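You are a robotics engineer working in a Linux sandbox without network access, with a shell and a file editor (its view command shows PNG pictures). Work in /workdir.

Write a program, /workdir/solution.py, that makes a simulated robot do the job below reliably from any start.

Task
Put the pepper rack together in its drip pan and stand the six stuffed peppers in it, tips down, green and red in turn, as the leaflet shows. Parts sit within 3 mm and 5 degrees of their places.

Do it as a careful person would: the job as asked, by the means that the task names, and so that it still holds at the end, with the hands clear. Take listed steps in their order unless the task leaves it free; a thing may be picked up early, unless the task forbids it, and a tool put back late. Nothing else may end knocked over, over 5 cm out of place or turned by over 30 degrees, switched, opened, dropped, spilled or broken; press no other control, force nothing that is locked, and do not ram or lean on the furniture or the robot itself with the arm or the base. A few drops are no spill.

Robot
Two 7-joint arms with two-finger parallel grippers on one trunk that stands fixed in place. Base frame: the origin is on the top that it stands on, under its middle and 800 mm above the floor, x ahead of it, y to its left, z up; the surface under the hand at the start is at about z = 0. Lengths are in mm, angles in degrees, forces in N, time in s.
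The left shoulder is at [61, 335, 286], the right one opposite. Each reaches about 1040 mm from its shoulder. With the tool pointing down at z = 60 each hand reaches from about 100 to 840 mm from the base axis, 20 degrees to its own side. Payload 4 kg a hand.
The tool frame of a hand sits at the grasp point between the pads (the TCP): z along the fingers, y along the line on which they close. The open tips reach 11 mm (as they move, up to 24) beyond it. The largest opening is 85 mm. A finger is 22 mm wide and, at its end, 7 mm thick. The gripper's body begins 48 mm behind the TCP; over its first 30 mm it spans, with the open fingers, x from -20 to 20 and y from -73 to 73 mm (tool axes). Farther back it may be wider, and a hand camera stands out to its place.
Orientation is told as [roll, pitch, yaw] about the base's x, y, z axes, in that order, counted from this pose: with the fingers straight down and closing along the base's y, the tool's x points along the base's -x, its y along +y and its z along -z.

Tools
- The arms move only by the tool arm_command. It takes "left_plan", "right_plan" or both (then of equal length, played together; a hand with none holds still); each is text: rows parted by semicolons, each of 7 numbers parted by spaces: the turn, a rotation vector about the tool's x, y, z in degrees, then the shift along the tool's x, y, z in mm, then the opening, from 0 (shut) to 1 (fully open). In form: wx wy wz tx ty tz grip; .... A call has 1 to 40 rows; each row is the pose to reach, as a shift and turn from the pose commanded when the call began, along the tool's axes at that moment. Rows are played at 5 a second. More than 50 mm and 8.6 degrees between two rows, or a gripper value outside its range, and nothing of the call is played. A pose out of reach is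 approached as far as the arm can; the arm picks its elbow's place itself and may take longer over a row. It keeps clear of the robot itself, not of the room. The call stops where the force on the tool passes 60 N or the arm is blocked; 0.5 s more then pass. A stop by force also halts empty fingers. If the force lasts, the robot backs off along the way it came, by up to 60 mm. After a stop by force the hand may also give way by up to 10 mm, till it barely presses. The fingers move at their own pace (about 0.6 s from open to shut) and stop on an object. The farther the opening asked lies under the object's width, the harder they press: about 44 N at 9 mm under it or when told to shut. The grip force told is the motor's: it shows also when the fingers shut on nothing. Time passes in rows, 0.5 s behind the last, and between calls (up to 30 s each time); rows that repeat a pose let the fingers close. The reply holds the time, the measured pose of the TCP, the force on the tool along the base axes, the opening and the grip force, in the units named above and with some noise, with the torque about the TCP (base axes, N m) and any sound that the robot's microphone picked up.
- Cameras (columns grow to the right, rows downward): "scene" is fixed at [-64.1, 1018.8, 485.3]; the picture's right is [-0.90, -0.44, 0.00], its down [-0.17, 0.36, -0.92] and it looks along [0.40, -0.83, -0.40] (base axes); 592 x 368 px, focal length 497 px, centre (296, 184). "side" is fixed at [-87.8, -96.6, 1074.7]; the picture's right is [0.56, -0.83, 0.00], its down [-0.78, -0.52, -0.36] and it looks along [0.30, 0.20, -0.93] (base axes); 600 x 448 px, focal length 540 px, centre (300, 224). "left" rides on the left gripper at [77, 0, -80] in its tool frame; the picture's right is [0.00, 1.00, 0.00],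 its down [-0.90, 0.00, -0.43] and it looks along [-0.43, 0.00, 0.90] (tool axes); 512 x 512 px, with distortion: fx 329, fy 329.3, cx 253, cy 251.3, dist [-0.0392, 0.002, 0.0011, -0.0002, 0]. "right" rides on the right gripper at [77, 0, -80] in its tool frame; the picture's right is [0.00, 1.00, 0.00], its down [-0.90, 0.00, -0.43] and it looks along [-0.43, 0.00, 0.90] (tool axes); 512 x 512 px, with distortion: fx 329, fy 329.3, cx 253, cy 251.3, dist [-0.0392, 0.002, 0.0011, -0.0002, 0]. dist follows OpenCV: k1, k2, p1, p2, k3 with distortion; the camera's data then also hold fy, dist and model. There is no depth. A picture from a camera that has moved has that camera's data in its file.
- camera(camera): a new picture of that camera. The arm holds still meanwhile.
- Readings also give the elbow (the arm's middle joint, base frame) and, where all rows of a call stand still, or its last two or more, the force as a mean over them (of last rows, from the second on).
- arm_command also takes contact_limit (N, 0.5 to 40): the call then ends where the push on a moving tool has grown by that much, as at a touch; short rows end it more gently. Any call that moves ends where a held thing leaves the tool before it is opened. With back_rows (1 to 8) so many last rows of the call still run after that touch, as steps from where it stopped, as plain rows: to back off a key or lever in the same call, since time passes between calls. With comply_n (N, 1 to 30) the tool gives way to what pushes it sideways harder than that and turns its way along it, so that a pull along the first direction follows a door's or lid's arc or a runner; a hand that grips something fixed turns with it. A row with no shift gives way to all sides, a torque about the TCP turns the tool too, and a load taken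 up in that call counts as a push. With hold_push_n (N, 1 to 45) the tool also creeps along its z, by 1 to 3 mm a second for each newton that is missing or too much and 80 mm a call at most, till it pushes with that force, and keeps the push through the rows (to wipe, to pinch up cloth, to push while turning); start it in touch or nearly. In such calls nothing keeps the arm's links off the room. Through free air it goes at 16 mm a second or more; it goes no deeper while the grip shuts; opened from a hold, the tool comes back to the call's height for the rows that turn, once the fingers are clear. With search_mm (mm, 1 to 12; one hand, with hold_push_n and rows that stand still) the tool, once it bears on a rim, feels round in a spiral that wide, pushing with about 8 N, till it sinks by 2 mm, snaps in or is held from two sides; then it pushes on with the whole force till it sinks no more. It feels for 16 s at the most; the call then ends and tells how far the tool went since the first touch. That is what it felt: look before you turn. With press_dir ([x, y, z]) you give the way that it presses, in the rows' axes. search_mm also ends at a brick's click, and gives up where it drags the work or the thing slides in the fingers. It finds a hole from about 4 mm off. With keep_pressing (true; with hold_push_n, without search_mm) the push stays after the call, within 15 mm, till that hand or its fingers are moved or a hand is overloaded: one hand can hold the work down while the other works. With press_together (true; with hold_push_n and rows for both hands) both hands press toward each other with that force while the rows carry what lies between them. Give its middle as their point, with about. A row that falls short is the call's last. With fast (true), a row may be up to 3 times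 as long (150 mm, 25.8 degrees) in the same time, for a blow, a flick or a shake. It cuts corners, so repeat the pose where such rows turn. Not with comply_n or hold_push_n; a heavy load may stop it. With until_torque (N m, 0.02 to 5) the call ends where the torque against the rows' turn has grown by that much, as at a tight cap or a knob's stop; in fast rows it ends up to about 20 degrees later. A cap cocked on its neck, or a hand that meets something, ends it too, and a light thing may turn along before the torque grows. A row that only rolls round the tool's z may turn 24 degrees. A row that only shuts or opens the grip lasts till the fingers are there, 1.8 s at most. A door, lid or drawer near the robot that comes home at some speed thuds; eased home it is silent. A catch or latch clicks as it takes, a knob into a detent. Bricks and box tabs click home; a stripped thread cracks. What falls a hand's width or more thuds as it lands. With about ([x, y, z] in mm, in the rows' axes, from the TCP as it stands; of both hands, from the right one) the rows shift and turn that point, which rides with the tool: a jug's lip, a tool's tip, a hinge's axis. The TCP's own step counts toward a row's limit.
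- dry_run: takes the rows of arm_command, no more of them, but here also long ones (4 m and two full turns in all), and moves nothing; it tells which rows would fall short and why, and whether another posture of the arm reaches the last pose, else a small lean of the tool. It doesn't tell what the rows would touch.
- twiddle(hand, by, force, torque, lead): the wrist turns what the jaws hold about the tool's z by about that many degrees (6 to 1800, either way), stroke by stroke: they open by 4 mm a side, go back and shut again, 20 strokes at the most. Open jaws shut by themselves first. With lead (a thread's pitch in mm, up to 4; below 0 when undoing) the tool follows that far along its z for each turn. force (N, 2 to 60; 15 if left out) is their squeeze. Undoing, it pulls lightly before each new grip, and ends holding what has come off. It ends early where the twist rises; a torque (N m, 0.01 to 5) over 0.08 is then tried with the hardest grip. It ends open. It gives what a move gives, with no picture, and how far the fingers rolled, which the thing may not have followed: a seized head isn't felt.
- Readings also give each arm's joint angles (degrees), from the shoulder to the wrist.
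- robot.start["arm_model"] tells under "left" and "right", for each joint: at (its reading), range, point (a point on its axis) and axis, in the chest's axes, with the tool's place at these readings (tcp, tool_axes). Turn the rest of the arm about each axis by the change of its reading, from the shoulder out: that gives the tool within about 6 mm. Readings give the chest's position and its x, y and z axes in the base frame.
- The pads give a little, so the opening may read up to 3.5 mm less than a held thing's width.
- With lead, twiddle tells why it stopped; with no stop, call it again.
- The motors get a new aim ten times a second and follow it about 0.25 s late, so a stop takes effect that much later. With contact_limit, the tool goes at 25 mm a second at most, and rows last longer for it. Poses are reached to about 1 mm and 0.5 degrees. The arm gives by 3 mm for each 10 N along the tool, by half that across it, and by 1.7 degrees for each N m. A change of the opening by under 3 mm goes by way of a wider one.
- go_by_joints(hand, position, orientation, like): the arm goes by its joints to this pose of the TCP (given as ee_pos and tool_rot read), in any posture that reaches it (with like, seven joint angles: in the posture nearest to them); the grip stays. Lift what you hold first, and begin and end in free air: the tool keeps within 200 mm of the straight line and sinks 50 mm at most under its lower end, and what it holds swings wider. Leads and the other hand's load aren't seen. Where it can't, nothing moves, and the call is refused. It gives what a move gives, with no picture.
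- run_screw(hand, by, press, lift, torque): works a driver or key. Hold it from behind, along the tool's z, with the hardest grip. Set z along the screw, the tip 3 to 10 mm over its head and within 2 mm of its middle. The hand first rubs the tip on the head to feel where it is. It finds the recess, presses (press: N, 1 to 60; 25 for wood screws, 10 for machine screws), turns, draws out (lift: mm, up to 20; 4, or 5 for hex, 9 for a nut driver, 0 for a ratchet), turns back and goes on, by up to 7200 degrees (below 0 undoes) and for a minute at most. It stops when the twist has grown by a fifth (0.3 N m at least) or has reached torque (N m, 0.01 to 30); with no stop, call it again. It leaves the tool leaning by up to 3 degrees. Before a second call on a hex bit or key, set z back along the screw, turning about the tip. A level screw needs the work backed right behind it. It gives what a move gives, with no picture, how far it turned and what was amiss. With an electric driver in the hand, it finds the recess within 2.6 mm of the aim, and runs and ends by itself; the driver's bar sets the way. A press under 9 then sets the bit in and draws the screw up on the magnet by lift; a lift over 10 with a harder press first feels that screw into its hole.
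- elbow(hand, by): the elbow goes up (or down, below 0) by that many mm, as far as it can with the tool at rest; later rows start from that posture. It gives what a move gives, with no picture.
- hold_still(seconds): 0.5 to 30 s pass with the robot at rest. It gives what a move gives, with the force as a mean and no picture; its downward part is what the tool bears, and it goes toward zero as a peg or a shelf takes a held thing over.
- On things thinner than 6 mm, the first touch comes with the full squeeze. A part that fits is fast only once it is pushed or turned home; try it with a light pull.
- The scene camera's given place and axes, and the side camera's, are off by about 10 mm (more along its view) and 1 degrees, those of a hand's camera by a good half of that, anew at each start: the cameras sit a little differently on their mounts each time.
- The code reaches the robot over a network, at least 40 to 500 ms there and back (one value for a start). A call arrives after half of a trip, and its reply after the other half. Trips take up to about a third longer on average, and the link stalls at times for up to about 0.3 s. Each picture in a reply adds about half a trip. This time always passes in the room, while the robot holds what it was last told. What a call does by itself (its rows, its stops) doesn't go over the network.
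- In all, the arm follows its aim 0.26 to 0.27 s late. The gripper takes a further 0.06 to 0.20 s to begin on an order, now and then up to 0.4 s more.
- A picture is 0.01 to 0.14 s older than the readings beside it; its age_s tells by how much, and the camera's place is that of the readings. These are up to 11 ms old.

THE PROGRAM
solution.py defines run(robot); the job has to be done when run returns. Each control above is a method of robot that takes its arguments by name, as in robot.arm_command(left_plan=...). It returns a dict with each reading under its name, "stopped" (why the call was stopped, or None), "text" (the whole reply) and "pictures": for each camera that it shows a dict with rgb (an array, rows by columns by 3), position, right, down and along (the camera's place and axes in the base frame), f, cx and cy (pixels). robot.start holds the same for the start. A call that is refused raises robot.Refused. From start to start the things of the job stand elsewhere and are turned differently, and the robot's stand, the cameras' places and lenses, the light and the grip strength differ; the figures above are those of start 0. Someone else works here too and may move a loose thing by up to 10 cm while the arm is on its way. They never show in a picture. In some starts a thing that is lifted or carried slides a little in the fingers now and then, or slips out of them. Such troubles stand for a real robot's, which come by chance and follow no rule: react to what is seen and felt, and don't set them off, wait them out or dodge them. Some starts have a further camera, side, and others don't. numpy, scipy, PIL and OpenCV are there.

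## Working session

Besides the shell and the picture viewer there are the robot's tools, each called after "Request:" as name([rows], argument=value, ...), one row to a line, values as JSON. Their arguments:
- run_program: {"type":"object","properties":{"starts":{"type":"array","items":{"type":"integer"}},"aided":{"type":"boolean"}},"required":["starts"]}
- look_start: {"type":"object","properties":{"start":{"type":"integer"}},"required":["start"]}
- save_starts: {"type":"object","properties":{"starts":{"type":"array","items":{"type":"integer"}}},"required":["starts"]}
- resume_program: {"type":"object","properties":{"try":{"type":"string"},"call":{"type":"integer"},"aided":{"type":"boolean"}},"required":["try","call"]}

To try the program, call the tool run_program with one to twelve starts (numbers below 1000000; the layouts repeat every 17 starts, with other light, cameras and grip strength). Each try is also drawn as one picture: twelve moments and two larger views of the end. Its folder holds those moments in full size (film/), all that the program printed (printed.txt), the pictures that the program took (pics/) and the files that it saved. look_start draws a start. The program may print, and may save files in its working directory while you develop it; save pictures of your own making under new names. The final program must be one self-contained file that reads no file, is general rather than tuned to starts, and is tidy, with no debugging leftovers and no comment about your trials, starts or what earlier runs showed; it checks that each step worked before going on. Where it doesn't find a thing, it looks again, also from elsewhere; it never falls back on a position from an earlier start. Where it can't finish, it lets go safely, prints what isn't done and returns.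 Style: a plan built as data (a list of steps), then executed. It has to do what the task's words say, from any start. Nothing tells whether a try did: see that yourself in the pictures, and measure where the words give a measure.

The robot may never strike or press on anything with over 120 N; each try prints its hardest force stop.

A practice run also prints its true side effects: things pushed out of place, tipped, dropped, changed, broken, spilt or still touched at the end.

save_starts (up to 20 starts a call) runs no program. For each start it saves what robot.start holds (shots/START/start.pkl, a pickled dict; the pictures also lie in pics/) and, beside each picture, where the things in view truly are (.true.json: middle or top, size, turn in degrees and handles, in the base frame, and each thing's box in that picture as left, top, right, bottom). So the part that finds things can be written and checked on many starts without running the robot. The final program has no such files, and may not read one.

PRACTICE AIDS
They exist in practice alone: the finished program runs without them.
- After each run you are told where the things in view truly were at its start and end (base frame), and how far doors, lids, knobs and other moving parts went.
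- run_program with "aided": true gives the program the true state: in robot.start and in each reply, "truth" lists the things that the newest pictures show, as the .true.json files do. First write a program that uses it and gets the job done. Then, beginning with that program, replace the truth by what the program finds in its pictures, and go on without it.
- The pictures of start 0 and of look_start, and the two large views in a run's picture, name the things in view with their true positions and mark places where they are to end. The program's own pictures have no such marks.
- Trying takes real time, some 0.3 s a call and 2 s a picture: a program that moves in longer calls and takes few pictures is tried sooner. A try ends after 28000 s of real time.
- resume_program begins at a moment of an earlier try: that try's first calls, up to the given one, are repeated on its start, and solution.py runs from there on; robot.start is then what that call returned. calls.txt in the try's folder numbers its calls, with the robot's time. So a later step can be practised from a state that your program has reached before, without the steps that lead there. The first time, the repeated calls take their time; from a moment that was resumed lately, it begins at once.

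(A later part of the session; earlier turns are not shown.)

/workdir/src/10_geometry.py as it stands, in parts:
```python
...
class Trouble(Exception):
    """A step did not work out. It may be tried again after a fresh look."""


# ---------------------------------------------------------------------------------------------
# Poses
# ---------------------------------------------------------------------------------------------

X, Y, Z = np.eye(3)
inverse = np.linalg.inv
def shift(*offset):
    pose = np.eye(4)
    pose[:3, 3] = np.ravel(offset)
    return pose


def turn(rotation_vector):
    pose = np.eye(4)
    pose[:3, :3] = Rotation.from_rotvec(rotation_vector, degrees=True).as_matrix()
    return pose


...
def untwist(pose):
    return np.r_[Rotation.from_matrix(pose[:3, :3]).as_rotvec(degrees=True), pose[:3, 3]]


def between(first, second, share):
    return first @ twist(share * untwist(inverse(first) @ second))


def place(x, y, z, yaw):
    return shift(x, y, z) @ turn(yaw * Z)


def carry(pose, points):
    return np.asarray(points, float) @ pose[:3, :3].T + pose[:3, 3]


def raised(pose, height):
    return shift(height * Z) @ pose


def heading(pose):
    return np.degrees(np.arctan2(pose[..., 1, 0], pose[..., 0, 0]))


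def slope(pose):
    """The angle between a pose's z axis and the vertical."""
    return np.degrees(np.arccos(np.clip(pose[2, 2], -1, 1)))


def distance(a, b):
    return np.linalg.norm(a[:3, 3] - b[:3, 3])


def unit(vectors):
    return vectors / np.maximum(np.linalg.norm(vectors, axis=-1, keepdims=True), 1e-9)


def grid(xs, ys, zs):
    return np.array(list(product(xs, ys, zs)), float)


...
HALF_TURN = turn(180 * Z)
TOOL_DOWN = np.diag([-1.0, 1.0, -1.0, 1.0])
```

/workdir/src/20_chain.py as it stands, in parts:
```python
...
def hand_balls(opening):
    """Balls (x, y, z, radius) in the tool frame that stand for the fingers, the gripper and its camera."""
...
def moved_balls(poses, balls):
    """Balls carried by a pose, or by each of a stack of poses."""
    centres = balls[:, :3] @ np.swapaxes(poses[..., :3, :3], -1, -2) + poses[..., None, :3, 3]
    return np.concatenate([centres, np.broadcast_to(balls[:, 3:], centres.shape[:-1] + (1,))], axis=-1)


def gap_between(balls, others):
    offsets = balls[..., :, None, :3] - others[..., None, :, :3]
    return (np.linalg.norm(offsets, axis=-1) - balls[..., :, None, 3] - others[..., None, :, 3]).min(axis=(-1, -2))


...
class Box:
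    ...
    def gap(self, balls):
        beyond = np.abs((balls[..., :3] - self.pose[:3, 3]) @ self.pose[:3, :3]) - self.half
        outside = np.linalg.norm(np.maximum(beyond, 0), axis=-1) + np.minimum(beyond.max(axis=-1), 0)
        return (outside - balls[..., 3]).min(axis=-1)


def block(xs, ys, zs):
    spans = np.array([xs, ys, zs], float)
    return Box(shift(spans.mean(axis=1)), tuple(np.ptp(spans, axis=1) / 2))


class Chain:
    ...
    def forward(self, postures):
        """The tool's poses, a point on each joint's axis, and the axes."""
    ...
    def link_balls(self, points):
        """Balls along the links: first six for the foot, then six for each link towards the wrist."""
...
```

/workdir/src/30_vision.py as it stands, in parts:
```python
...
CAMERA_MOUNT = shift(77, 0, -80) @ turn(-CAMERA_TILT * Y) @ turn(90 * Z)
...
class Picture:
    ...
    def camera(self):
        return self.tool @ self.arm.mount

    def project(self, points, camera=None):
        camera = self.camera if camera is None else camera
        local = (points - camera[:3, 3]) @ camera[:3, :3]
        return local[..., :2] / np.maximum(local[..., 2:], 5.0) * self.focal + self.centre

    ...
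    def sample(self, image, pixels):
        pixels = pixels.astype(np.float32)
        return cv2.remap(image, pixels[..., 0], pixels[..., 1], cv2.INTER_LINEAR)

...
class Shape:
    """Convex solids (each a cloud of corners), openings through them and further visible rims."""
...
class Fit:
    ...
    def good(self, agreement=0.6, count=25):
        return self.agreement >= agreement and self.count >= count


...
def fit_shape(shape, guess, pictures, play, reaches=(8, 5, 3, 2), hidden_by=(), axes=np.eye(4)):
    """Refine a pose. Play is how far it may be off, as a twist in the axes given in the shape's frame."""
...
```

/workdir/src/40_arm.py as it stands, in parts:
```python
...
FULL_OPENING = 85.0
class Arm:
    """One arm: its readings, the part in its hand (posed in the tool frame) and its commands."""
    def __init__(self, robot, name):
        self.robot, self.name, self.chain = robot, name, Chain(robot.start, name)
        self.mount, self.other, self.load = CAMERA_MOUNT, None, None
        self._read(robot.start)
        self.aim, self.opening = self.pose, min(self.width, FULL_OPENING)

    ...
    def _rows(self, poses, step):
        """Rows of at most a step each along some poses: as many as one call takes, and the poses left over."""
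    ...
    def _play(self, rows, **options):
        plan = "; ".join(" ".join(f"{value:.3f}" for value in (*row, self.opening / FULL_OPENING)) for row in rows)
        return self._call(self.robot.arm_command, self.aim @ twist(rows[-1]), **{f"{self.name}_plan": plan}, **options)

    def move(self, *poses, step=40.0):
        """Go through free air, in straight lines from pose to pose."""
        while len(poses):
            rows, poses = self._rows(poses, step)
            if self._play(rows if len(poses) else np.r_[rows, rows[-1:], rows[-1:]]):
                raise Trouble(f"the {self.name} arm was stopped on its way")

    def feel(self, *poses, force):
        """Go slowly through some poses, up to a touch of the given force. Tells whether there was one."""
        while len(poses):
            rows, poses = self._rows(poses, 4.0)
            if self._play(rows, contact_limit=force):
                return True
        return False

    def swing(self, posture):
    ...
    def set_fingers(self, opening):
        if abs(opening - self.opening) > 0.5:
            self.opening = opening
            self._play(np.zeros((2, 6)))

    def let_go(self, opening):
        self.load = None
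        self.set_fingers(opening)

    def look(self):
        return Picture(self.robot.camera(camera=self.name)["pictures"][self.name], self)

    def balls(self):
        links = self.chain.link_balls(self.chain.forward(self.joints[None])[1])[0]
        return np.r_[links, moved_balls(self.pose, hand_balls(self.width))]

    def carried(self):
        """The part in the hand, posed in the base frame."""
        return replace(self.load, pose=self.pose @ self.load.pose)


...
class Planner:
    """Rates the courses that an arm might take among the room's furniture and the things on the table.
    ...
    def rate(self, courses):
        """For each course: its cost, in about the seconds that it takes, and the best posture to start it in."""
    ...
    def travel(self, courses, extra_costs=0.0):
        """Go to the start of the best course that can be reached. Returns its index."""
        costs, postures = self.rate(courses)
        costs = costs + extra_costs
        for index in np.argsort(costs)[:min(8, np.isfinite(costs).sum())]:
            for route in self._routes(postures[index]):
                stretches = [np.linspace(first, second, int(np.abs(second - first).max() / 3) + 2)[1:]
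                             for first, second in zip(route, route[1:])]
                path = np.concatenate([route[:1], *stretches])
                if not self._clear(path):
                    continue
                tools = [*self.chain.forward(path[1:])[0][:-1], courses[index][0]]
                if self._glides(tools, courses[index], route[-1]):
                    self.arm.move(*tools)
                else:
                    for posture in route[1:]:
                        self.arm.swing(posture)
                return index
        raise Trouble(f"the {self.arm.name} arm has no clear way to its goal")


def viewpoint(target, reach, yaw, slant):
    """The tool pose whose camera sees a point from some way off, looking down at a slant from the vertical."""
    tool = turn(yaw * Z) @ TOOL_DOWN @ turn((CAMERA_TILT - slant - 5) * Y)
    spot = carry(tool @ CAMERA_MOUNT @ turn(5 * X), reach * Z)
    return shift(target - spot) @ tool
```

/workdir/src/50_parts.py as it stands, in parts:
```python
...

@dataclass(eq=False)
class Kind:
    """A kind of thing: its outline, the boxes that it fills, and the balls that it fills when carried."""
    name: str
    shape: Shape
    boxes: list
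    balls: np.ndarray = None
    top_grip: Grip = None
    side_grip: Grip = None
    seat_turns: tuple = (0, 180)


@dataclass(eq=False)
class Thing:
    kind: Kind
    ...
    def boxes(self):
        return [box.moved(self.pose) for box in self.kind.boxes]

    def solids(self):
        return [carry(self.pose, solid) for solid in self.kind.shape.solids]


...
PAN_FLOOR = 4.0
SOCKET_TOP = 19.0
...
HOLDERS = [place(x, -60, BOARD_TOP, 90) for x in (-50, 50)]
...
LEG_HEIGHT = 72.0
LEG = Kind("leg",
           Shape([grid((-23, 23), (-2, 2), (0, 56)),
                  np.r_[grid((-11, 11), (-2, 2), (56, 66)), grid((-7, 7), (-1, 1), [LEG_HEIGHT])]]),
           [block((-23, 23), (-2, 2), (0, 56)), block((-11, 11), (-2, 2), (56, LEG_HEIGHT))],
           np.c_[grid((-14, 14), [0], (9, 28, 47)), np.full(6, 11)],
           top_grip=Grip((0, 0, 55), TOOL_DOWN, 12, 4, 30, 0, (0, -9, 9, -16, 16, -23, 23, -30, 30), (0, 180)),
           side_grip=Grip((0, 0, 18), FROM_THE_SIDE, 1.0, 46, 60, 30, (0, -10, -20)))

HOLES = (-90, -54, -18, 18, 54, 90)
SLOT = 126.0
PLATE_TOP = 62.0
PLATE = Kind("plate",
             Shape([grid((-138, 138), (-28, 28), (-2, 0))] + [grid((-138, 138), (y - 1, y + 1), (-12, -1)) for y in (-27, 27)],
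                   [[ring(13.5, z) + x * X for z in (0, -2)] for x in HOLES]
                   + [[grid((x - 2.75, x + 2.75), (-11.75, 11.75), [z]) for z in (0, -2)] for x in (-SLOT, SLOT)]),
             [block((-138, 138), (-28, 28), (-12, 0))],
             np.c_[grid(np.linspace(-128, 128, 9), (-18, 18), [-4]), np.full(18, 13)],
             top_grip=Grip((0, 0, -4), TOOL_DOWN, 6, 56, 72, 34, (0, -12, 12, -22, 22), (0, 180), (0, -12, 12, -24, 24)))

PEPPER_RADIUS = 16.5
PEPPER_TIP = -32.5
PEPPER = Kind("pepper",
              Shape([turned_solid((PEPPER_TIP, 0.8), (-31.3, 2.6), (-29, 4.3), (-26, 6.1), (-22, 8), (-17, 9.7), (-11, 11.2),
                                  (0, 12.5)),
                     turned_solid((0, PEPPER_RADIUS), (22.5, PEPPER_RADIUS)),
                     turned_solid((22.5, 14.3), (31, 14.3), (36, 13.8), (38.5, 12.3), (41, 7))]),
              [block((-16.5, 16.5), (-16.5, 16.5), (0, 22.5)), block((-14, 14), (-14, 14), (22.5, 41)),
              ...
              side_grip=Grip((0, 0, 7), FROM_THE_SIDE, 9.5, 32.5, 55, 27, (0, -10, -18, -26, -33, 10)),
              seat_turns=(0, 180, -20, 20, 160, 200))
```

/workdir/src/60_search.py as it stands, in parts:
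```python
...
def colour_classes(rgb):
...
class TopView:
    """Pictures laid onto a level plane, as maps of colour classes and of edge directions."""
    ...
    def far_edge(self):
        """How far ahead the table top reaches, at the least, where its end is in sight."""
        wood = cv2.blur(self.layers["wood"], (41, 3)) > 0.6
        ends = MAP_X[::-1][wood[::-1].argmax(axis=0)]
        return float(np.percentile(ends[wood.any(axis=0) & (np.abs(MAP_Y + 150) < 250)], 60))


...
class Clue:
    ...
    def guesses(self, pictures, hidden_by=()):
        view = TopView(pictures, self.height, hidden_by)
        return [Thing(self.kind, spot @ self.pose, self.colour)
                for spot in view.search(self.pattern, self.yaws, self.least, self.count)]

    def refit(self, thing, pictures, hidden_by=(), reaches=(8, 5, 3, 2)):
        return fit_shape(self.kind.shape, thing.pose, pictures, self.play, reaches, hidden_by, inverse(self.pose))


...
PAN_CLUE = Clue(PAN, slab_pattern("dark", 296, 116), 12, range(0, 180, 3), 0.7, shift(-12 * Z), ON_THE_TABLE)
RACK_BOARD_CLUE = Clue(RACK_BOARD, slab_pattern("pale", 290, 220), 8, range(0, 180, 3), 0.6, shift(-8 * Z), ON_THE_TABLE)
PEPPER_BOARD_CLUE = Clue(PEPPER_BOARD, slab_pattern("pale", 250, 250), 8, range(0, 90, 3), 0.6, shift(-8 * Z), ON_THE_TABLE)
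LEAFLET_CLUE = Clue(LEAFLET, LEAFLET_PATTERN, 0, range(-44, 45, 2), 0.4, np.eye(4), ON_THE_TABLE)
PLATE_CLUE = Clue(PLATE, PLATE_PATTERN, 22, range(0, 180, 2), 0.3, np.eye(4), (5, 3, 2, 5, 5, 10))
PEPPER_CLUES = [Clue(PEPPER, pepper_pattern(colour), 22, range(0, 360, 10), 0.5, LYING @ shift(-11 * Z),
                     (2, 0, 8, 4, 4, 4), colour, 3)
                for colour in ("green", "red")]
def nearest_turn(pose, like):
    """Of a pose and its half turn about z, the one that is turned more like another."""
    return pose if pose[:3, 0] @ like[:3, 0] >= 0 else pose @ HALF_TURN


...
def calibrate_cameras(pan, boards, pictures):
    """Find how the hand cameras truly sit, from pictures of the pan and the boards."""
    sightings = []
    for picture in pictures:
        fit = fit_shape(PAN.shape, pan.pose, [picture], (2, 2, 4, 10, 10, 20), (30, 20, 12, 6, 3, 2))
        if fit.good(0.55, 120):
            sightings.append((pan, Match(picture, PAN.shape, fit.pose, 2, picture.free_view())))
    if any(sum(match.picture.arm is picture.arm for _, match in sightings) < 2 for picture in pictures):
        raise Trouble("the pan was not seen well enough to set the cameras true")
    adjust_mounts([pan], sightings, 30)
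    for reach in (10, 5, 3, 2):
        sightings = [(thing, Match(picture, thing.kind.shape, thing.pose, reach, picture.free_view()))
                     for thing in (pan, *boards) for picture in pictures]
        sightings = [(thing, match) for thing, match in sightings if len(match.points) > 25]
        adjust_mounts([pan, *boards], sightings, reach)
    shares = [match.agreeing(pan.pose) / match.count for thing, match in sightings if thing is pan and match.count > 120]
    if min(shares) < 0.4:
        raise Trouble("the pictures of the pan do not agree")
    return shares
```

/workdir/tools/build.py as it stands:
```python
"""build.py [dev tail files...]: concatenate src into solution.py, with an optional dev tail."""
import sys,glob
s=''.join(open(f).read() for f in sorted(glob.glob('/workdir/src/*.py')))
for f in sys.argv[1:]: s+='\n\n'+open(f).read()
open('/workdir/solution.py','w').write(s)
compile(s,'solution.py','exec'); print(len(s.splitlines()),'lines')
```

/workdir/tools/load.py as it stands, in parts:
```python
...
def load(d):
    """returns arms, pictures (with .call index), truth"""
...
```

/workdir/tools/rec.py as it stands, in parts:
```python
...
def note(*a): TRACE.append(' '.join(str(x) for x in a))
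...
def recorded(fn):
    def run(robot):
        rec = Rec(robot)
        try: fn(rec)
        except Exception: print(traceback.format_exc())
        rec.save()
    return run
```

```bash
cd /workdir && python3 - <<'E'
s=open('src/60_search.py').read()
s=s.replace("    return shares\n","")
s=s.replace("(2, 0, 8, 4, 4, 4), colour, 3)","(2, 0, 8, 4, 4, 0.7), colour, 3)")
open('src/60_search.py','w').write(s)
s=open('src/50_parts.py').read()
s+='''

@dataclass(eq=False)
class Seat:
    """A part's place in the rack, in the pan's frame."""
    kind: Kind
    pose: np.ndarray
    colour: str = ""


LEG_SEATS = [Seat(LEG, place(x, 0, PAN_FLOOR, 90)) for x in (-SLOT, SLOT)]
PLATE_SEAT = Seat(PLATE, shift(PLATE_TOP * Z))
PEPPER_SEATS = [Seat(PEPPER, shift(x, 0, PLATE_TOP), colour) for x, colour in zip(HOLES, ("green", "red") * 3)]
'''
open('src/50_parts.py','w').write(s)
s=open('src/40_arm.py').read()
s=s.replace('''self.mount, self.other, self.load = CAMERA_MOUNT, None, None''','''self.mount, self.other, self.load, self.way_out = CAMERA_MOUNT, None, None, None''')
s=s.replace('''    def feel(self, *poses, force):
        """Go slowly through some poses, up to a touch of the given force. Tells whether there was one."""
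        while len(poses):
            rows, poses = self._rows(poses, 4.0)
            if self._play(rows, contact_limit=force):
                return True
        return False
''','''    def feel(self, *poses, force, step=4.0):
        """Go slowly through some poses, up to a touch of the given force. Tells whether there was one."""
        while len(poses):
            rows, poses = self._rows(poses, step)
            if self._play(rows, contact_limit=force):
                return True
        return False

    def back_out(self):
        """Return to free air from close work."""
        way_out, self.way_out = self.way_out, None
        if way_out is not None:
            self.move(way_out, step=15.0)
''')
s=s.replace('''    def balls(self):
        links = self.chain.link_balls(self.chain.forward(self.joints[None])[1])[0]
        return np.r_[links, moved_balls(self.pose, hand_balls(self.width))]
''','''    def balls(self, posture=None):
        """Balls for the links and the hand, as the arm stands or in another posture."""
        tools, points, _ = self.chain.forward((self.joints if posture is None else posture)[None])
        return np.r_[self.chain.link_balls(points)[0], moved_balls(tools[0], hand_balls(self.width))]
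''')
open('src/40_arm.py','w').write(s)
E
cat > src/70_table.py <<'E'


# ---------------------------------------------------------------------------------------------
# What is known about the table
# ---------------------------------------------------------------------------------------------

NEAREST_WALL = 610.0
LEAFLET_ZONE = block((470, 900), (80, 900), (0, 275))
WORK_ZONE = block((100, 900), (-600, 700), (0, 80))
SEAT_TOLERANCE = 3.0
SEAT_TILT = 5.0


def solids_of(things):
    return [solid for thing in things for solid in thing.solids()]


def colour_share(picture, points, colour):
    """How much of a picture has a colour where some points lie."""
    return colour_classes(picture.sample(picture.rgb, picture.project(points)[None]))[colour].mean()


class Table:
    """The things as last seen. The parts in the rack are kept by their seats, posed in the pan's frame."""

    def __init__(self):
        self.pan = self.rack_board = self.pepper_board = self.leaflet = None
        self.wall = NEAREST_WALL
        self.loose, self.placed = [], {}
        self.stocked_holders = list(HOLDERS)

    def boards(self):
        return [board for board in (self.rack_board, self.pepper_board) if board]

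    def rack(self, but=None):
        return [Thing(seat.kind, self.pan.pose @ pose, seat.colour) for seat, pose in self.placed.items() if seat is not but]

    def furniture(self):
        wall = block((self.wall, 1500), (-1500, 1500), (0, 900))
        return [wall, *(self.leaflet.boxes() if self.leaflet else [LEAFLET_ZONE])]

    def obstacles(self, but=None):
        if self.pan is None:
            return [WORK_ZONE]
        things = [self.pan, *self.boards(), *self.rack(), *self.loose]
        return [box for thing in things if thing is not but for box in thing.boxes()]

    def ground(self, point):
        """The height of what a thing would lie on at some point."""
        spot = np.r_[point[:2], 1, 0][None]
        return max([0.0] + [2 * base.kind.boxes[0].half[2] for base in (self.pan, *self.boards())
                            if base.boxes()[0].gap(spot) < 0])

    def target(self, seat):
        """Where a part has to go: peppers go by the plate as it sits."""
        in_pan = seat.pose
        if seat.kind is PEPPER:
            in_pan = self.placed[PLATE_SEAT] @ inverse(PLATE_SEAT.pose) @ seat.pose
        return self.pan.pose @ in_pan

    def remove(self, part):
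        self.loose.remove(part)
        if part.kind is LEG and self.rack_board:
            self.stocked_holders = [holder for holder in self.stocked_holders
                                    if distance(self.rack_board.pose @ holder, part.pose) > 10]

    def find_fixtures(self, pictures):
        """Find the pan, the boards, the leaflet and the wall."""
        def found(clue, known):
            for thing in clue.guesses(pictures, hidden_by):
                thing.pose = clue.refit(thing, pictures, hidden_by, (12, 8, 5, 3)).pose
                return replace(thing, pose=nearest_turn(thing.pose, known.pose)) if known else thing
            return None

        hidden_by = solids_of(picture.arm.other.carried() for picture in pictures[:1] if picture.arm.other.load)
        pan = found(PAN_CLUE, self.pan)
        if pan is None:
            raise Trouble("the pan is not in sight")
        self.pan = pan
        self.rack_board = found(RACK_BOARD_CLUE, self.rack_board) or self.rack_board
        self.pepper_board = found(PEPPER_BOARD_CLUE, self.pepper_board) or self.pepper_board
        if self.leaflet is None:
            self.leaflet = next(iter(LEAFLET_CLUE.guesses(pictures)), None)
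            self.wall = max(NEAREST_WALL, TopView(pictures, 0).far_edge() - 10)

    def find_parts(self, pictures):
        """Find the parts that are not in the rack."""
        rack = solids_of(self.rack())
        self.loose = []
        for clue in [PLATE_CLUE] * (PLATE_SEAT not in self.placed) + PEPPER_CLUES:
            for part in clue.guesses(pictures, rack):
                if part.kind is PEPPER:
                    part.pose[2, 3] = self.ground(part.pose[:3, 3]) + PEPPER_RADIUS
                fit = clue.refit(part, pictures, rack + solids_of(self.loose))
                if fit.good(0.45, 15):
                    self.loose.append(replace(part, pose=fit.pose))
        if self.rack_board and self.stocked_holders:
            self.rack_board.pose = self._with_holders_under_legs(self.rack_board.pose, pictures)
            self.loose += [Thing(LEG, self.rack_board.pose @ holder) for holder in self.stocked_holders]

    def _with_holders_under_legs(self, board, pictures):
        def agreement(pose):
            return sum(fit_shape(LEG.shape, pose @ holder, pictures, (2, 0, 1, 1, 0.5, 0), (3, 2),
                                 solids_of(self.loose)).agreement for holder in HOLDERS)

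        return max(board, board @ HALF_TURN, key=agreement) if len(self.stocked_holders) == 2 else board

    def confirm(self, part, picture):
        """Measure a loose part anew from close by."""
        if part.kind is LEG and slope(part.pose) < 45:
            fit = fit_shape(LEG.shape, part.pose, [picture], (2, 0, 1, 0.5, 1.5, 0), (5, 3, 2))
        else:
            clue = next(clue for clue in (PLATE_CLUE, *PEPPER_CLUES) if clue.kind is part.kind)
            fit = clue.refit(part, [picture], solids_of(other for other in self.loose if other is not part), (12, 8, 5, 3, 2))
        note("confirm", part.kind.name, fmt(part.pose), "->", fmt(fit.pose), fit.agreement, fit.count)
        if part.colour and colour_share(picture, carry(fit.pose, grid((-4, 0, 4), [0], (-8, -14, -20))), part.colour) < 0.5:
            raise Trouble(f"the {part.colour} pepper is no longer where it was")
        if not fit.good(0.45) or distance(fit.pose, part.pose) > 10:
            raise Trouble(f"the {part.kind.name} is no longer where it was")
        part.pose = fit.pose

    def confirm_pan(self, pictures, hidden_by=()):
        fit = PAN_CLUE.refit(self.pan, pictures, solids_of([*self.rack(), *self.loose]) + list(hidden_by))
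        note("confirm pan", fmt(self.pan.pose), "->", fmt(fit.pose), fit.agreement, fit.count)
        if not fit.good(0.55, 40) or distance(fit.pose, self.pan.pose) > 6:
            raise Trouble("the pan is no longer where it was")
        self.pan.pose = fit.pose

    def measure(self, seat, pictures, hidden_by=()):
        """The pose, in the pan's frame, of the part that sits in a seat; None if there is none."""
        play = {LEG: (3, 0.5, 0.7, 0.7, 0.5, 1), PLATE: (1, 2, 0.7, 3, 1.5, 6), PEPPER: (4, 4, 0, 1, 1, 3)}[seat.kind]
        covers = [thing for thing in self.rack(seat) if thing.kind is not LEG and (thing.kind, seat.kind) != (PLATE, PEPPER)]
        shape = SEATED_PEPPER if seat.kind is PEPPER else seat.kind.shape
        guess = self.pan.pose @ self.placed[seat] if seat in self.placed else self.target(seat)
        fit = fit_shape(shape, guess, pictures, play, (6, 4, 3, 2), solids_of(covers) + list(hidden_by))
        note("measure", seat.kind.name, fmt(inverse(self.target(seat)) @ fit.pose), fit.agreement, fit.count)
        if seat.colour:
            towards = unit((pictures[0].camera[:3, 3] - fit.pose[:3, 3]) * [1, 1, 0])
            skin = carry(fit.pose, np.outer((27, 29, 31, 33, 35), Z)) + 14 * towards
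            if colour_share(pictures[0], skin, seat.colour) < 0.5:
                return None
        return inverse(self.pan.pose) @ fit.pose if fit.good(0.5, 15) else None

    def inspect(self, picture):
        """Find out which seats hold their parts as they should."""
        self.confirm_pan([picture])
        legs_covered = PLATE_SEAT in self.placed
        for seat in [PLATE_SEAT, *LEG_SEATS, *PEPPER_SEATS]:
            has_plate = PLATE_SEAT in self.placed
            if seat.kind is LEG and has_plate:
                continue
            pose = self.measure(seat, [picture]) if seat.kind is not PEPPER or has_plate else None
            error = None if pose is None else inverse(self.target(seat)) @ self.pan.pose @ pose
            if error is not None and np.abs(error[:3, 3]).max() <= SEAT_TOLERANCE + 1 and slope(error) <= SEAT_TILT:
                self.placed[seat] = pose
            else:
                self.placed.pop(seat, None)
E
cat > src/80_job.py <<'E'


# ---------------------------------------------------------------------------------------------
# The job
# ---------------------------------------------------------------------------------------------

SURVEY_SPOTS = [(370, -290), (400, 30), (370, 370)]
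SURVEY_SHIFTS = [(0, 0), (-60, 50), (60, -60), (-70, -90), (50, 80)]
ALL_ROUND = range(0, 360, 30)
NOTHING = np.array([[0.0, 0.0, -5000.0, 0.0]])
HOVER = 60.0
MEETING_HEIGHT = 110.0
IN_HAND_PLAY = (1, 8, 1, 5, 0.5, 5)


def holds_upright(arm):
    return slope(arm.load.pose) > 135


class Job:
    def __init__(self, robot):
        self.left, self.right = self.arms = Arm(robot, "left"), Arm(robot, "right")
        self.left.other, self.right.other = self.right, self.left
        self.table = Table()
        self.surveys, self.overview = 0, []

    # Getting about

    def planner(self, arm, but=None, **options):
        return Planner(arm, self.table.furniture(), self.table.obstacles(but), **options)

    def reach(self, arm, courses, extra_costs=0.0, **options):
        """Take an arm to the start of the best course, the other arm making way if it is free to and hinders."""
        if arm.other.load is None or arm.load is not None:
            shared, alone = ((self.planner(arm, others=others, **options).rate(courses)[0] + extra_costs).min()
                             for others in (None, NOTHING))
            if shared < alone + 1.5:
                try:
                    return self.planner(arm, **options).travel(courses, extra_costs)
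                except NoWay:
                    pass
            self.park(arm.other)
        return self.planner(arm, **options).travel(courses, extra_costs)

    def park(self, arm):
        side = 1 if arm is self.left else -1
        height = 190 if arm.load else 300
        self.planner(arm).travel([[place(x, side * y, height, yaw) @ TOOL_DOWN]
                                  for x, y, yaw in product((290, 360), (400, 460), ALL_ROUND)])

    def view(self, arm, target, reaches, yaws, slants):
        """A picture of a point, from the handiest viewpoint that the other arm does not block."""
        arm.set_fingers(FULL_OPENING)
        choices = list(product(reaches, yaws, slants))
        tools = np.array([viewpoint(target, *choice) for choice in choices])
        costs = np.array([(reach - reaches[0]) / 30 + abs(slant - slants[0]) / 10 for reach, _, slant in choices])
        if arm.other.load:
            eyes = (tools @ arm.mount)[:, None, :3, 3]
            sight = np.pad(eyes + np.linspace(0, 0.85, 12)[:, None] * (target - eyes), [(0, 0), (0, 0), (0, 1)])
            costs = costs + np.maximum(25 - gap_between(sight, arm.other.balls()), 0) / 3
        self.reach(arm, tools[:, None], costs)
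        return arm.look()

    def free_arm(self, point):
        nearer = self.left if point[1] > -150 else self.right
        return nearer.other if nearer.load else nearer

    # Looking

    def survey(self):
        """Look the whole table over from high up, each time from other places."""
        offset = SURVEY_SHIFTS[self.surveys % len(SURVEY_SHIFTS)]
        self.surveys += 1
        self.overview = []
        for spot in np.add(SURVEY_SPOTS, offset):
            self.overview.append(self.view(self.free_arm(spot), np.r_[spot, 0], (480, 440), ALL_ROUND, (5, 15)))
        self.table.find_fixtures(self.overview)
        self.table.find_parts(self.overview)

    def calibrate(self):
        """Look at the pan with each hand from several sides, and set both cameras true by it."""
        pan, pictures = self.table.pan.pose, list(self.overview)
        for arm, sides in ((self.right, (90, 270)), (self.left, (90, 0, 270))):
            for side in sides:
                yaws = heading(pan) + side + np.array([0, -15, 15, -30, 30])
                pictures.append(self.view(arm, pan[:3, 3], (260, 300), yaws, (15, 25, 5)))
        calibrate_cameras(self.table.pan, self.table.boards(), pictures)
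        self.table.find_parts(self.overview)
        note("mounts", [untwist(inverse(CAMERA_MOUNT) @ arm.mount) for arm in self.arms], fmt(self.table.pan.pose))

    def inspect(self):
        pan = self.table.pan.pose
        yaws = heading(pan) + np.array([90, 270, 75, 105, 255, 285])
        self.table.inspect(self.view(self.free_arm(pan[:3, 3]), carry(pan, 50 * Z), (270, 310), yaws, (25, 18)))

    def measure_load(self, arm, pictures):
        """Find how the part truly sits in the hand."""
        part = arm.carried()
        pads = inverse(arm.load.pose) @ shift(12 * Z)
        fit = fit_shape(part.kind.shape, part.pose, pictures, IN_HAND_PLAY, (12, 8, 5, 3, 2), axes=pads)
        note("load", part.kind.name, untwist(inverse(pads) @ inverse(part.pose) @ fit.pose @ pads), fit.agreement, fit.count)
        if not fit.good(0.45):
            raise Trouble(f"the {part.kind.name} cannot be made out in the {arm.name} hand")
        arm.load.pose = inverse(arm.pose) @ fit.pose

    # Taking hold

    def close_on(self, arm, part, grip, tool):
        """Bring open fingers from a hover round a part, and shut them on it."""
        arm.set_fingers(grip.opening)
        arm.way_out = arm.aim
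        grasp = part.pose @ tool
        arm.move(between(grasp, arm.aim, 35 / distance(grasp, arm.aim)) if False else arm.aim)
        if arm.feel(grasp, force=7) and distance(arm.pose, grasp) > 3:
            raise Trouble(f"the fingers met something on their way to the {part.kind.name}")
        arm.set_fingers(grip.squeeze)
        if abs(arm.width - grip.width) > 2.5:
            raise Trouble(f"the fingers did not get hold of the {part.kind.name}")
        arm.load = replace(part, pose=inverse(tool))

    def seating_courses(self, seat, load):
        """The ways to lower a part, held in a certain way, into its seat."""
        tools = [self.table.target(seat) @ turn(spin * Z) @ inverse(load.pose) for spin in seat.kind.seat_turns]
        return [[raised(tool, seat.kind.clearance), tool] for tool in tools]

    def pick(self, seat):
        """Take up the handiest part for a seat."""
        offers = []
        for arm, part in product(self.arms, self.table.loose):
            if (part.kind, part.colour) != (seat.kind, seat.colour):
                continue
            grip = part.kind.top_grip if slope(part.pose) < 45 else part.kind.side_grip
            tools, costs = map(np.array, zip(*grip.choices()))
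            if grip is part.kind.top_grip:
                loads = [replace(part, pose=inverse(tool)) for tool in tools]
                costs += [self.planner(arm, opening=grip.opening, load=load, others=NOTHING)
                          .rate(self.seating_courses(seat, load))[0].min() for load in loads]
            courses = [[raised(part.pose @ tool, HOVER), part.pose @ tool] for tool in tools]
            rating = self.planner(arm, part, opening=grip.opening, others=NOTHING).rate(courses)[0] + costs
            handedness = 4 * ((arm is self.left) != (grip is part.kind.top_grip))
            offers.append((rating.min() + handedness, arm, part, grip, tools, courses, costs))
        if not offers:
            raise Trouble(f"no {seat.colour} {seat.kind.name} is in sight")
        _, arm, part, grip, tools, courses, costs = min(offers, key=lambda offer: offer[0])
        arm.set_fingers(FULL_OPENING)
        tool = tools[self.reach(arm, courses, costs, but=part, opening=grip.opening)]
        self.table.confirm(part, arm.look())
        arm.move(raised(part.pose @ tool, HOVER - 15))
        self.close_on(arm, part, grip, tool)
        self.table.remove(part)
        arm.way_out = raised(arm.aim, HOVER)
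        arm.back_out()
        return arm

    def meetings(self, giver):
        """Poses in which a part may be passed over, clear of the things, its top leaning towards the taker."""
        spots = grid(range(240, 521, 70), range(-320, 241, 70), [0])
        things = [self.table.pan, *self.table.loose]
        room = np.min([box.gap(np.pad(spots, [(0, 0), (0, 1)])[:, None]) for thing in things for box in thing.boxes()], axis=0)
        costs = np.maximum(90 - room, 0) / 15 + np.linalg.norm(spots[:, :2] - giver.pose[:2, 3], axis=1) / 150
        towards = 180 if giver is self.right else 0
        return zip(*[(place(*spots[index, :2], MEETING_HEIGHT, towards + swing) @ turn(tilt * X), costs[index])
                     for index, swing, tilt in product(np.argsort(costs)[:10], (-50, -25, 0, 25, 50), (42, 52))])

    def hand_over(self, giver):
        """Pass a part that was picked up lying to the other hand, which takes it by its top."""
        taker, grip = giver.other, giver.load.kind.top_grip
        tools = [grip.tool(0, spin) for spin in (0, 180)]

        def takings(pose, backs):
            return [[pose @ raised(tool, back) for back in backs] for tool in tools]

        meetings, costs = self.meetings(giver)
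        offers = [[meeting @ inverse(giver.load.pose)] for meeting in meetings]
        planner = self.planner(taker, opening=grip.opening, others=NOTHING)
        takes = planner.rate([course for meeting in meetings for course in takings(meeting, (HOVER, 0))])[0]
        self.reach(giver, offers, costs + takes.reshape(-1, len(tools)).min(axis=1))
        taker.set_fingers(FULL_OPENING)
        tool = tools[self.reach(taker, takings(giver.carried().pose, (HOVER, 40)), opening=grip.opening)]
        self.measure_load(giver, [giver.look(), taker.look()])
        part = giver.carried()
        taker.move(part.pose @ raised(tool, 35))
        self.close_on(taker, part, grip, tool)
        taker.way_out, giver.way_out = None, giver.aim @ shift(-HOVER * Z)
        giver.let_go(part.kind.side_grip.opening)
        giver.back_out()
        return taker

    # Seating

    def watch(self, arm, point, yaws):
        """Pictures of a hand's work: its own, and one from the side by the other hand."""
        side_view = self.view(arm.other, point, (290, 340, 400), yaws, (55, 45, 65, 35))
        return [arm.look(), side_view]

    def seat_leg(self, arm, seat):
        yaws = heading(self.table.pan.pose) + np.add.outer((0, 180), (-45, -25, 0, 25, 45)).ravel()
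        pictures = self.watch(arm, carry(arm.carried().pose, 20 * Z), yaws)
        self.measure_load(arm, pictures)
        self.table.confirm_pan(pictures, arm.carried().solids())
        tool = nearest_turn(self.table.target(seat), arm.carried().pose) @ inverse(arm.load.pose)
        arm.move(raised(tool, SOCKET_TOP - PAN_FLOOR + 6))
        arm.feel(raised(tool, -1), force=6, step=2.5)
        note("leg ends", fmt(inverse(self.table.target(seat)) @ arm.carried().pose))
        if arm.pose[2, 3] > tool[2, 3] + 3:
            raise Trouble("the leg did not go home in its socket")

    def seat_plate(self, arm, seat):
        pan = self.table.pan.pose
        pictures = self.watch(arm, carry(pan, 60 * Z), heading(pan) + np.add.outer((90, 270), (-25, -12, 0, 12, 25)).ravel())
        plate = arm.carried().solids()
        self.measure_load(arm, pictures)
        self.table.confirm_pan(pictures, plate)
        legs = [self.table.measure(leg_seat, pictures[1:], plate) for leg_seat in LEG_SEATS]
        if any(leg is None for leg in legs):
            raise Trouble("the legs cannot be made out under the plate")
        tips = [carry(leg, LEG_HEIGHT * Z) for leg in legs]
        first, second = tips[0][0] + SLOT, tips[1][0] - SLOT
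        sideways = place(0, (tips[0][1] + tips[1][1]) / 2, 0, np.degrees((tips[1][1] - tips[0][1]) / (2 * SLOT)))
        above, caught = PAN_FLOOR + LEG_HEIGHT + 7, PAN_FLOOR + LEG_HEIGHT - 5
        held = nearest_turn(inverse(arm.load.pose), inverse(arm.load.pose))
        flip = np.eye(4) if arm.carried().pose[:3, 0] @ pan[:3, 0] > 0 else HALF_TURN

        def tool(along, first_end, second_end):
            tilt = turn(np.degrees((first_end - second_end) / (2 * SLOT)) * Y)
            return self.table.pan.pose @ sideways @ shift(along, 0, (first_end + second_end) / 2) @ tilt @ flip @ held

        note("tips", tips)
        arm.move(tool(first, above, 2 * above - caught))
        arm.feel(tool(first, caught, above), tool(second, caught, above), tool(second, caught, caught),
                 tool(0, caught, caught), tool(0, PLATE_TOP - 1, PLATE_TOP - 1), force=4, step=2.0)
        self.measure_load(arm, [arm.look(), arm.other.look()])
        note("plate ends", fmt(inverse(self.table.target(seat)) @ arm.carried().pose))
        if carry(arm.carried().pose, np.outer((-SLOT, SLOT), X))[:, 2].max() > PLATE_TOP + 6:
            raise Trouble("the plate did not go down over both tabs")

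    def seat_pepper(self, arm, seat):
        pictures = [arm.look()]
        self.measure_load(arm, pictures)
        plate = self.table.measure(PLATE_SEAT, pictures, arm.carried().solids())
        if plate is None or distance(plate, self.table.placed[PLATE_SEAT]) > 6:
            raise Trouble("the rack is no longer where it was")
        self.table.placed[PLATE_SEAT] = plate
        hole = self.table.target(seat)
        tool = hole @ turn(heading(inverse(hole) @ arm.carried().pose) * Z) @ inverse(arm.load.pose)
        arm.move(raised(tool, -PEPPER_TIP + 5))
        arm.feel(raised(tool, 0.5), force=3, step=3.0)
        note("pepper ends", fmt(inverse(hole) @ arm.carried().pose))
        if arm.pose[2, 3] > tool[2, 3] + 10:
            raise Trouble("the pepper did not go into its hole")

    def fill(self, seat):
        """Fetch a part, set it in its seat, and see that it sits there."""
        arm = next((arm for arm in self.arms if arm.load), None) or self.pick(seat)
        if not holds_upright(arm):
            arm = self.hand_over(arm)
        self.reach(arm, self.seating_courses(seat, arm.load))
        arm.way_out = arm.aim
        {LEG: self.seat_leg, PLATE: self.seat_plate, PEPPER: self.seat_pepper}[seat.kind](arm, seat)
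        self.table.placed[seat] = inverse(self.table.pan.pose) @ self.table.target(seat)
        arm.way_out = raised(arm.aim, HOVER)
        arm.let_go(seat.kind.top_grip.opening)
        arm.back_out()
        self.inspect()
        if seat not in self.table.placed:
            raise Trouble(f"the {seat.kind.name} does not sit as it should")

    # Getting out of trouble

    def recover(self):
        """Back both hands out of their work, and look at everything afresh."""
        for arm in sorted(self.arms, key=lambda arm: arm.load is not None):
            if arm.load is None and arm.way_out is not None:
                arm.set_fingers(min(max(arm.opening, arm.width + 20), FULL_OPENING))
            arm.back_out()
        self.survey()
        self.inspect()

    def withdraw(self):
        for arm in self.arms:
            self.park(arm)
E
cat > src/90_plan.py <<'E'


# ---------------------------------------------------------------------------------------------
# The plan
# ---------------------------------------------------------------------------------------------

ATTEMPTS = 3


@dataclass(eq=False)
class Step:
    name: str
    action: object
    seat: Seat = None


PLAN = [Step("find the pan and the parts", Job.survey),
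        Step("set the cameras true", Job.calibrate),
        *[Step(f"stand leg {number} in its socket", Job.fill, seat) for number, seat in enumerate(LEG_SEATS, 1)],
        Step("lay the plate over the tabs", Job.fill, PLATE_SEAT),
        *[Step(f"stand a {colour} pepper in hole {number}", Job.fill, seat) for colour in ("green", "red")
          for number, seat in enumerate(PEPPER_SEATS, 1) if seat.colour == colour],
        Step("take the hands clear", Job.withdraw)]


def run(robot):
    job = Job(robot)
    finished, failures, upset = set(), dict.fromkeys(PLAN, 0), False

    def open_steps():
        return [step for step in PLAN if (step.seat not in job.table.placed if step.seat else step not in finished)]

    while open_steps() and max(failures.values()) < ATTEMPTS:
        step = open_steps()[0]
        try:
            if upset:
                job.recover()
            else:
                note("==", step.name)
                step.action(job, *([step.seat] if step.seat else []))
                finished.add(step)
            upset = False
        except Trouble as trouble:
            print(f"{step.name}: {trouble}")
            note("!!", trouble)
            failures[step] += 1
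            upset = True
    for step in open_steps():
        print(f"not done: {step.name}")
E
python3 - <<'E'
import re
s=open('/workdir/src/10_geometry.py').read()
s=s.replace('''fresh look."""

''','''fresh look."""


class NoWay(Trouble):
    """An arm has no clear way to its goal."""

''',1)
open('/workdir/src/10_geometry.py','w').write(s)
s=open('/workdir/src/40_arm.py').read()
s=s.replace('raise Trouble(f"the {self.arm.name} arm has no clear way','raise NoWay(f"the {self.arm.name} arm has no clear way')
open('/workdir/src/40_arm.py','w').write(s)
s=open('/workdir/src/50_parts.py').read()
s=s.replace("    seat_turns: tuple = (0, 180)\n","    seat_turns: tuple = (0, 180)\n    clearance: float = 0.0\n")
s=s.replace("(0, -10, -20)))","(0, -10, -20)), clearance=32)")
s=s.replace("(0, -12, 12, -24, 24)))","(0, -12, 12, -24, 24)),\n             clearance=55)")
s=s.replace("seat_turns=(0, 180, -20, 20, 160, 200))","seat_turns=(0, 180, -20, 20, 160, 200), clearance=80)\nSEATED_PEPPER = Shape(PEPPER.shape.solids[1:])")
open('/workdir/src/50_parts.py','w').write(s)
s=open('/workdir/src/80_job.py').read()
s=s.replace("        arm.move(between(grasp, arm.aim, 35 / distance(grasp, arm.aim)) if False else arm.aim)\n","")
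s=s.replace("held = nearest_turn(inverse(arm.load.pose), inverse(arm.load.pose))","held = inverse(arm.load.pose)")
open('/workdir/src/80_job.py','w').write(s)
E
cat > tools/dev.py <<'E'
def fmt(T): return '(%.1f,%.1f,%.1f|%.1f s%.1f)'%(*T[:3,3],heading(T),slope(T))
run = recorded(run)
E
sed -i 's/\[1-8\]\*/[1-9]*/' tools/load.py; echo 'def note(*a): print(*a)' >> tools/load.py
python3 tools/build.py tools/rec.py tools/dev.py
```

```text
1547 lines
```

Request:
run_program(starts=[0], aided=true)

```text
start 0: the program ran to its end; ended at 163 s after 73 calls; force stops 0; side effects: none; picture: runs/009_start0/film.png
truly, at the start (base frame, mm): drip pan middle [294.0, 104.0, 10.0], turned -157.0 degrees; rack leg middle [193.0, 507.0, 44.0], turned -78.0 degrees; rack leg middle [213.0, 409.0, 44.0], turned -78.0 degrees; holed rack plate middle [311.0, 481.0, 22.0], turned -78.0 degrees; green stuffed pepper middle [270.0, -148.0, 24.0], turned -101.0 degrees; red stuffed pepper middle [256.0, -222.0, 24.0], turned -101.0 degrees; green stuffed pepper middle [369.0, -244.0, 24.0], turned -101.0 degrees; red stuffed pepper middle [242.0, -296.0, 24.0], turned -101.0 degrees; green stuffed pepper middle [355.0, -317.0, 24.0], turned -101.0 degrees; red stuffed pepper middle [383.0, -170.0, 24.0], turned -101.0 degrees; pepper board middle [316.0, -237.0, 6.0], turned -101.0 degrees; leaflet middle [519.0, 463.0, 133.0], turned -90.0 degrees
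truly, at the end (base frame, mm): drip pan middle [294.0, 104.0, 10.0], turned -157.0 degrees; rack leg middle [410.0, 153.0, 40.0], turned -157.0 degrees; rack leg middle [176.0, 56.0, 40.0], turned -157.0 degrees; holed rack plate middle [311.0, 481.0, 22.0], turned -78.0 degrees; green stuffed pepper middle [270.0, -148.0, 24.0], turned -101.0 degrees; red stuffed pepper middle [256.0, -222.0, 24.0], turned -101.0 degrees; green stuffed pepper middle [369.0, -244.0, 24.0], turned -101.0 degrees; red stuffed pepper middle [242.0, -296.0, 24.0], turned -101.0 degrees; green stuffed pepper middle [355.0, -317.0, 24.0], turned -101.0 degrees; red stuffed pepper middle [383.0, -170.0, 24.0], turned -101.0 degrees; pepper board middle [316.0, -237.0, 6.0], turned -101.0 degrees; rack board middle [262.0, 471.0, 13.0], turned -78.0 degrees; leaflet middle [519.0, 463.0, 133.0], turned -90.0 degrees
stand leg 1 in its socket: no  leg is in sight
stand leg 1 in its socket: no  leg is in sight
stand leg 1 in its socket: no  leg is in sight
not done: stand leg 1 in its socket
not done: lay the plate over the tabs
not done: stand a green pepper in hole 1
not done: stand a green pepper in hole 3
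not done: stand a green pepper in hole 5
not done: stand a red pepper in hole 2
not done: stand a red pepper in hole 4
not done: stand a red pepper in hole 6
not done: take the hands clear
```

```bash
cd /workdir && cat > tools/tr.sh <<'E'
#!/bin/bash
# tr.sh RUN [from] [to]: notes only; with a range of calls: everything in it
if [ -z "$2" ]; then grep -v '^   \[' /workdir/runs/$1/trace.txt | cut -c1-170
else awk -v a=$2 -v b=$3 '/^   \[/{n=substr($1,2)+0} n>=a&&n<=b' /workdir/runs/$1/trace.txt | cut -c1-190 | sed 's/, /,/g'; fi
E
chmod +x tools/tr.sh; tools/tr.sh 009_start0 0 62
```

```text
== find the pan and the parts
   [1] t2 right rows7 [382.6,-297.0,341.1] [0.1,15.5,-30.1] w 85.0 0.1 F [-0.4,-0.3,-0.5]  
   [2] pic right
   [3] t5 left rows7 [413.1,37.2,341.0] [-0.1,15.4,30.0] w 85.3 0.1 F [0.3,-0.3,0.2]  
   [4] pic left
   [5] t9 left rows12 [377.5,382.9,340.1] [0.0,15.6,60.0] w 85.3 0.0 F [0.6,0.1,-0.7]  
   [6] pic left
== set the cameras true
   [7] t20 right rows22 [332.2,60.6,181.4] [3.3,2.1,161.9] w 85.0 0.0 F [0.2,0.4,0.1]  
   [8] t21 right rows5 [295.6,101.7,164.1] [0.0,5.5,142.1] w 85.0 0.0 F [0.7,-0.4,0.3]  
   [9] pic right
   [10] t26 right rows18 [297.3,98.9,163.5] [0.1,5.5,-97.9] w 85.0 0.1 F [0.1,0.0,-0.4]  
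   [11] pic right
   [12] t31 right rows17 [360.5,-400.5,300.1] [0.3,0.0,-149.8] w 85.0 0.0 F [0.3,-0.3,-0.4]  
   [13] t34 left rows11 [296.1,102.4,164.6] [0.0,5.4,82.1] w 85.3 0.0 F [-0.3,0.0,0.0]  
   [14] pic left
   [15] t37 left rows6 [298.4,102.2,163.8] [-0.1,5.3,52.4] w 85.3 0.1 F [0.1,-0.1,0.1]  
   [16] pic left
   [17] t41 left rows14 [299.2,99.6,164.6] [0.0,5.3,-37.9] w 85.3 0.0 F [0.4,-0.1,-0.2]  
   [18] pic left
mounts [array([ 0. , 0.8,-0.1,-1.1, 0.5, 5.8]),array([ 0.6, 0.3,-0.6,-1.6, 3.9,-0.6])] (293.9,104.5,-0.0|22.6 s0.0)
== stand leg 1 in its socket
   [19] t50 left JOINTS [218.2,410.0,135.7] [-0.1,23.2,12.2] w 85.3 0.1 F [0.7,-0.8,0.4]  
   [21] pic left
confirm leg (213.2,408.7,8.0|12.1 s0.0) -> (213.3,409.1,8.0|12.7 s0.3) 0.84 25
   [22] t53 left rows3 [218.3,410.4,119.9] [-0.1,23.1,12.7] w 85.3 0.1 F [-0.1,0.0,-0.4]  
   [23] t54 left rows2 [218.4,410.5,120.0] [0.0,23.1,12.7] w 30.5 0.1 F [0.4,-0.8,-0.2]  
   [24] t58 left rows12 feel [218.1,410.7,75.6] [-0.1,23.2,12.7] w 30.5 0.0 F [0.8,0.2,0.4]  
   [25] t59 left rows2 [218.1,410.8,75.7] [-0.6,23.0,12.5] w 3.9 39.9 F [-1.5,-0.1,0.2]  
   [26] t61 left rows7 [218.1,410.4,136.0] [-0.5,22.8,12.4] w 3.9 40.0 F [-0.5,-0.4,-0.2]  
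   [27] t65 left rows13 [179.7,51.5,102.8] [0.3,22.9,-67.2] w 3.9 39.8 F [-0.7,0.7,-0.6]  
   [28] t68 right rows13 [317.8,-1.5,174.7] [0.2,-44.8,157.6] w 85.0 0.1 F [0.0,-0.4,-0.6]  
   [29] pic right
   [30] pic left
load leg [-0.  -3.2 -1.6 -0.1  0.4  6.7] 0.6545454545454545 55
confirm pan (293.9,104.5,-0.0|22.6 s0.0) -> (293.9,104.4,-0.0|22.6 s0.0) 0.9931506849315068 146
   [31] t71 left rows3 [180.5,48.1,97.6] [-0.9,26.1,-69.4] w 3.9 39.6 F [-0.5,-0.6,0.2]  
   [32] t73 left rows9 feel [180.8,47.6,77.0] [-0.3,26.2,-68.7] w 3.9 39.9 F [2.7,0.1,2.4]  
leg ends (-0.3,-0.7,-0.2|-179.7 s0.4)
   [33] t75 left rows2 [179.6,47.3,75.8] [-0.7,26.3,-69.1] w 30.2 0.1 F [-0.6,0.4,1.1]  
   [34] t77 left rows7 [180.6,48.1,136.0] [-0.7,26.3,-69.1] w 30.2 0.1 F [-0.7,0.2,-0.4]  
   [35] t79 left rows2 [180.5,48.2,135.8] [-0.7,26.3,-69.1] w 85.2 0.0 F [-0.4,-0.6,-0.1]  
   [36] t82 right rows14 [359.4,-400.5,299.6] [-0.3,-0.1,119.9] w 85.0 0.1 F [1.5,0.5,0.1]  
   [37] t88 left rows24 [297.9,73.4,221.5] [0.2,-4.7,97.4] w 85.2 0.1 F [-1.4,-0.4,0.1]  
   [38] pic left
confirm pan (293.9,104.4,-0.0|22.6 s0.0) -> (294.1,103.0,-0.0|22.6 s0.0) 0.6515837104072398 221
measure plate (-1.4,0.6,-5.7|0.3 s2.0) 0.15112540192926044 311
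measure leg (0.4,-0.0,0.4|0.1 s0.4) 0.68 50
measure leg (-0.1,-0.4,0.6|-0.1 s1.4) 0.22448979591836735 49
== stand leg 2 in its socket
   [39] t94 left rows16 [197.9,506.6,136.4] [-0.2,-22.7,-167.9] w 85.2 0.1 F [0.5,0.1,-0.2]  
   [40] pic left
confirm leg (192.3,506.5,8.0|12.1 s0.0) -> (192.4,506.9,8.0|12.2 s0.0) 0.9574468085106383 47
   [41] t95 left rows3 [198.6,507.1,120.6] [-0.1,-23.1,-168.0] w 85.2 0.1 F [-0.4,0.2,0.4]  
   [42] t97 left rows2 [198.7,507.1,120.6] [-0.1,-23.1,-168.0] w 29.7 0.0 F [-0.3,0.4,-0.5]  
   [43] t100 left rows12 feel [197.0,508.0,74.9] [-0.1,-23.2,-168.0] w 29.7 0.0 F [0.7,1.0,-0.2]  
   [44] t102 left rows2 [198.2,508.7,75.1] [0.2,-23.0,-167.8] w 4.1 40.2 F [0.6,0.8,0.7]  
   [45] t104 left rows7 [196.9,508.8,134.2] [0.2,-23.1,-167.8] w 4.1 40.5 F [0.0,-0.6,-0.2]  
   [46] t108 left rows18 [412.8,146.7,103.4] [-0.2,-23.0,112.8] w 4.1 39.6 F [0.0,0.2,0.3]  
   [47] t112 right rows13 [346.4,-5.0,228.8] [0.2,-34.6,67.4] w 85.0 0.0 F [-0.5,-0.4,0.4]  
   [48] pic right
   [49] pic left
load leg [ 0.6  3.   0.7 -3.9 -0.   1.2] 0.8987341772151899 79
confirm pan (294.1,103.0,-0.0|22.6 s0.0) -> (294.2,104.7,-0.0|22.5 s0.0) 1.0 158
   [50] t115 left rows3 [414.3,143.9,91.5] [0.4,-25.9,113.1] w 4.1 39.9 F [-0.7,-0.1,-1.1]  
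   [51] t118 left rows9 feel [414.4,144.7,71.8] [0.5,-26.1,113.0] w 4.1 40.1 F [0.5,0.4,0.6] stopped in row 9 (left hand): the force on the tool changed by as much as was asked; the co
leg ends (0.9,-0.0,1.3|179.8 s0.2)
   [52] t119 left rows2 [414.4,144.7,71.8] [0.5,-26.1,113.1] w 29.8 0.1 F [0.5,0.7,0.2]  
   [53] t121 left rows7 [414.6,144.8,132.4] [0.4,-25.9,113.5] w 29.8 0.1 F [0.3,-0.4,-0.3]  
   [54] t123 left rows2 [414.5,144.8,132.1] [0.4,-25.9,113.5] w 85.2 0.0 F [0.1,-0.2,-0.3]  
   [55] t126 right rows13 [360.7,-401.3,299.0] [0.1,0.1,30.0] w 85.0 0.0 F [-0.3,-0.4,0.1]  
   [56] t129 left rows6 [312.6,79.6,220.2] [-0.1,-4.3,127.7] w 85.2 0.0 F [0.4,-0.6,0.8]  
   [57] pic left
confirm pan (294.2,104.7,-0.0|22.5 s0.0) -> (294.5,103.0,-0.0|22.7 s0.0) 0.6231884057971014 207
measure plate (0.7,-1.2,-0.0|-0.4 s0.3) 0.10410094637223975 317
measure leg (0.3,0.3,1.1|0.1 s1.9) 0.25 48
measure leg (0.8,0.2,0.6|0.1 s0.4) 0.74 50
== stand leg 1 in its socket
!! no  leg is in sight
   [58] t132 right rows7 [317.4,-227.6,340.9] [0.1,15.4,59.9] w 85.0 0.0 F [0.1,-0.6,-0.6]  
   [59] pic right
   [60] t134 left rows6 [327.8,86.7,340.5] [0.1,15.6,150.1] w 85.2 0.0 F [0.5,0.2,0.1]  
   [61] pic left
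   [62] t139 left rows18 [309.7,405.0,340.0] [0.1,15.7,-89.8] w 85.2 0.1 F [-0.1,0.1,0.9]  
```

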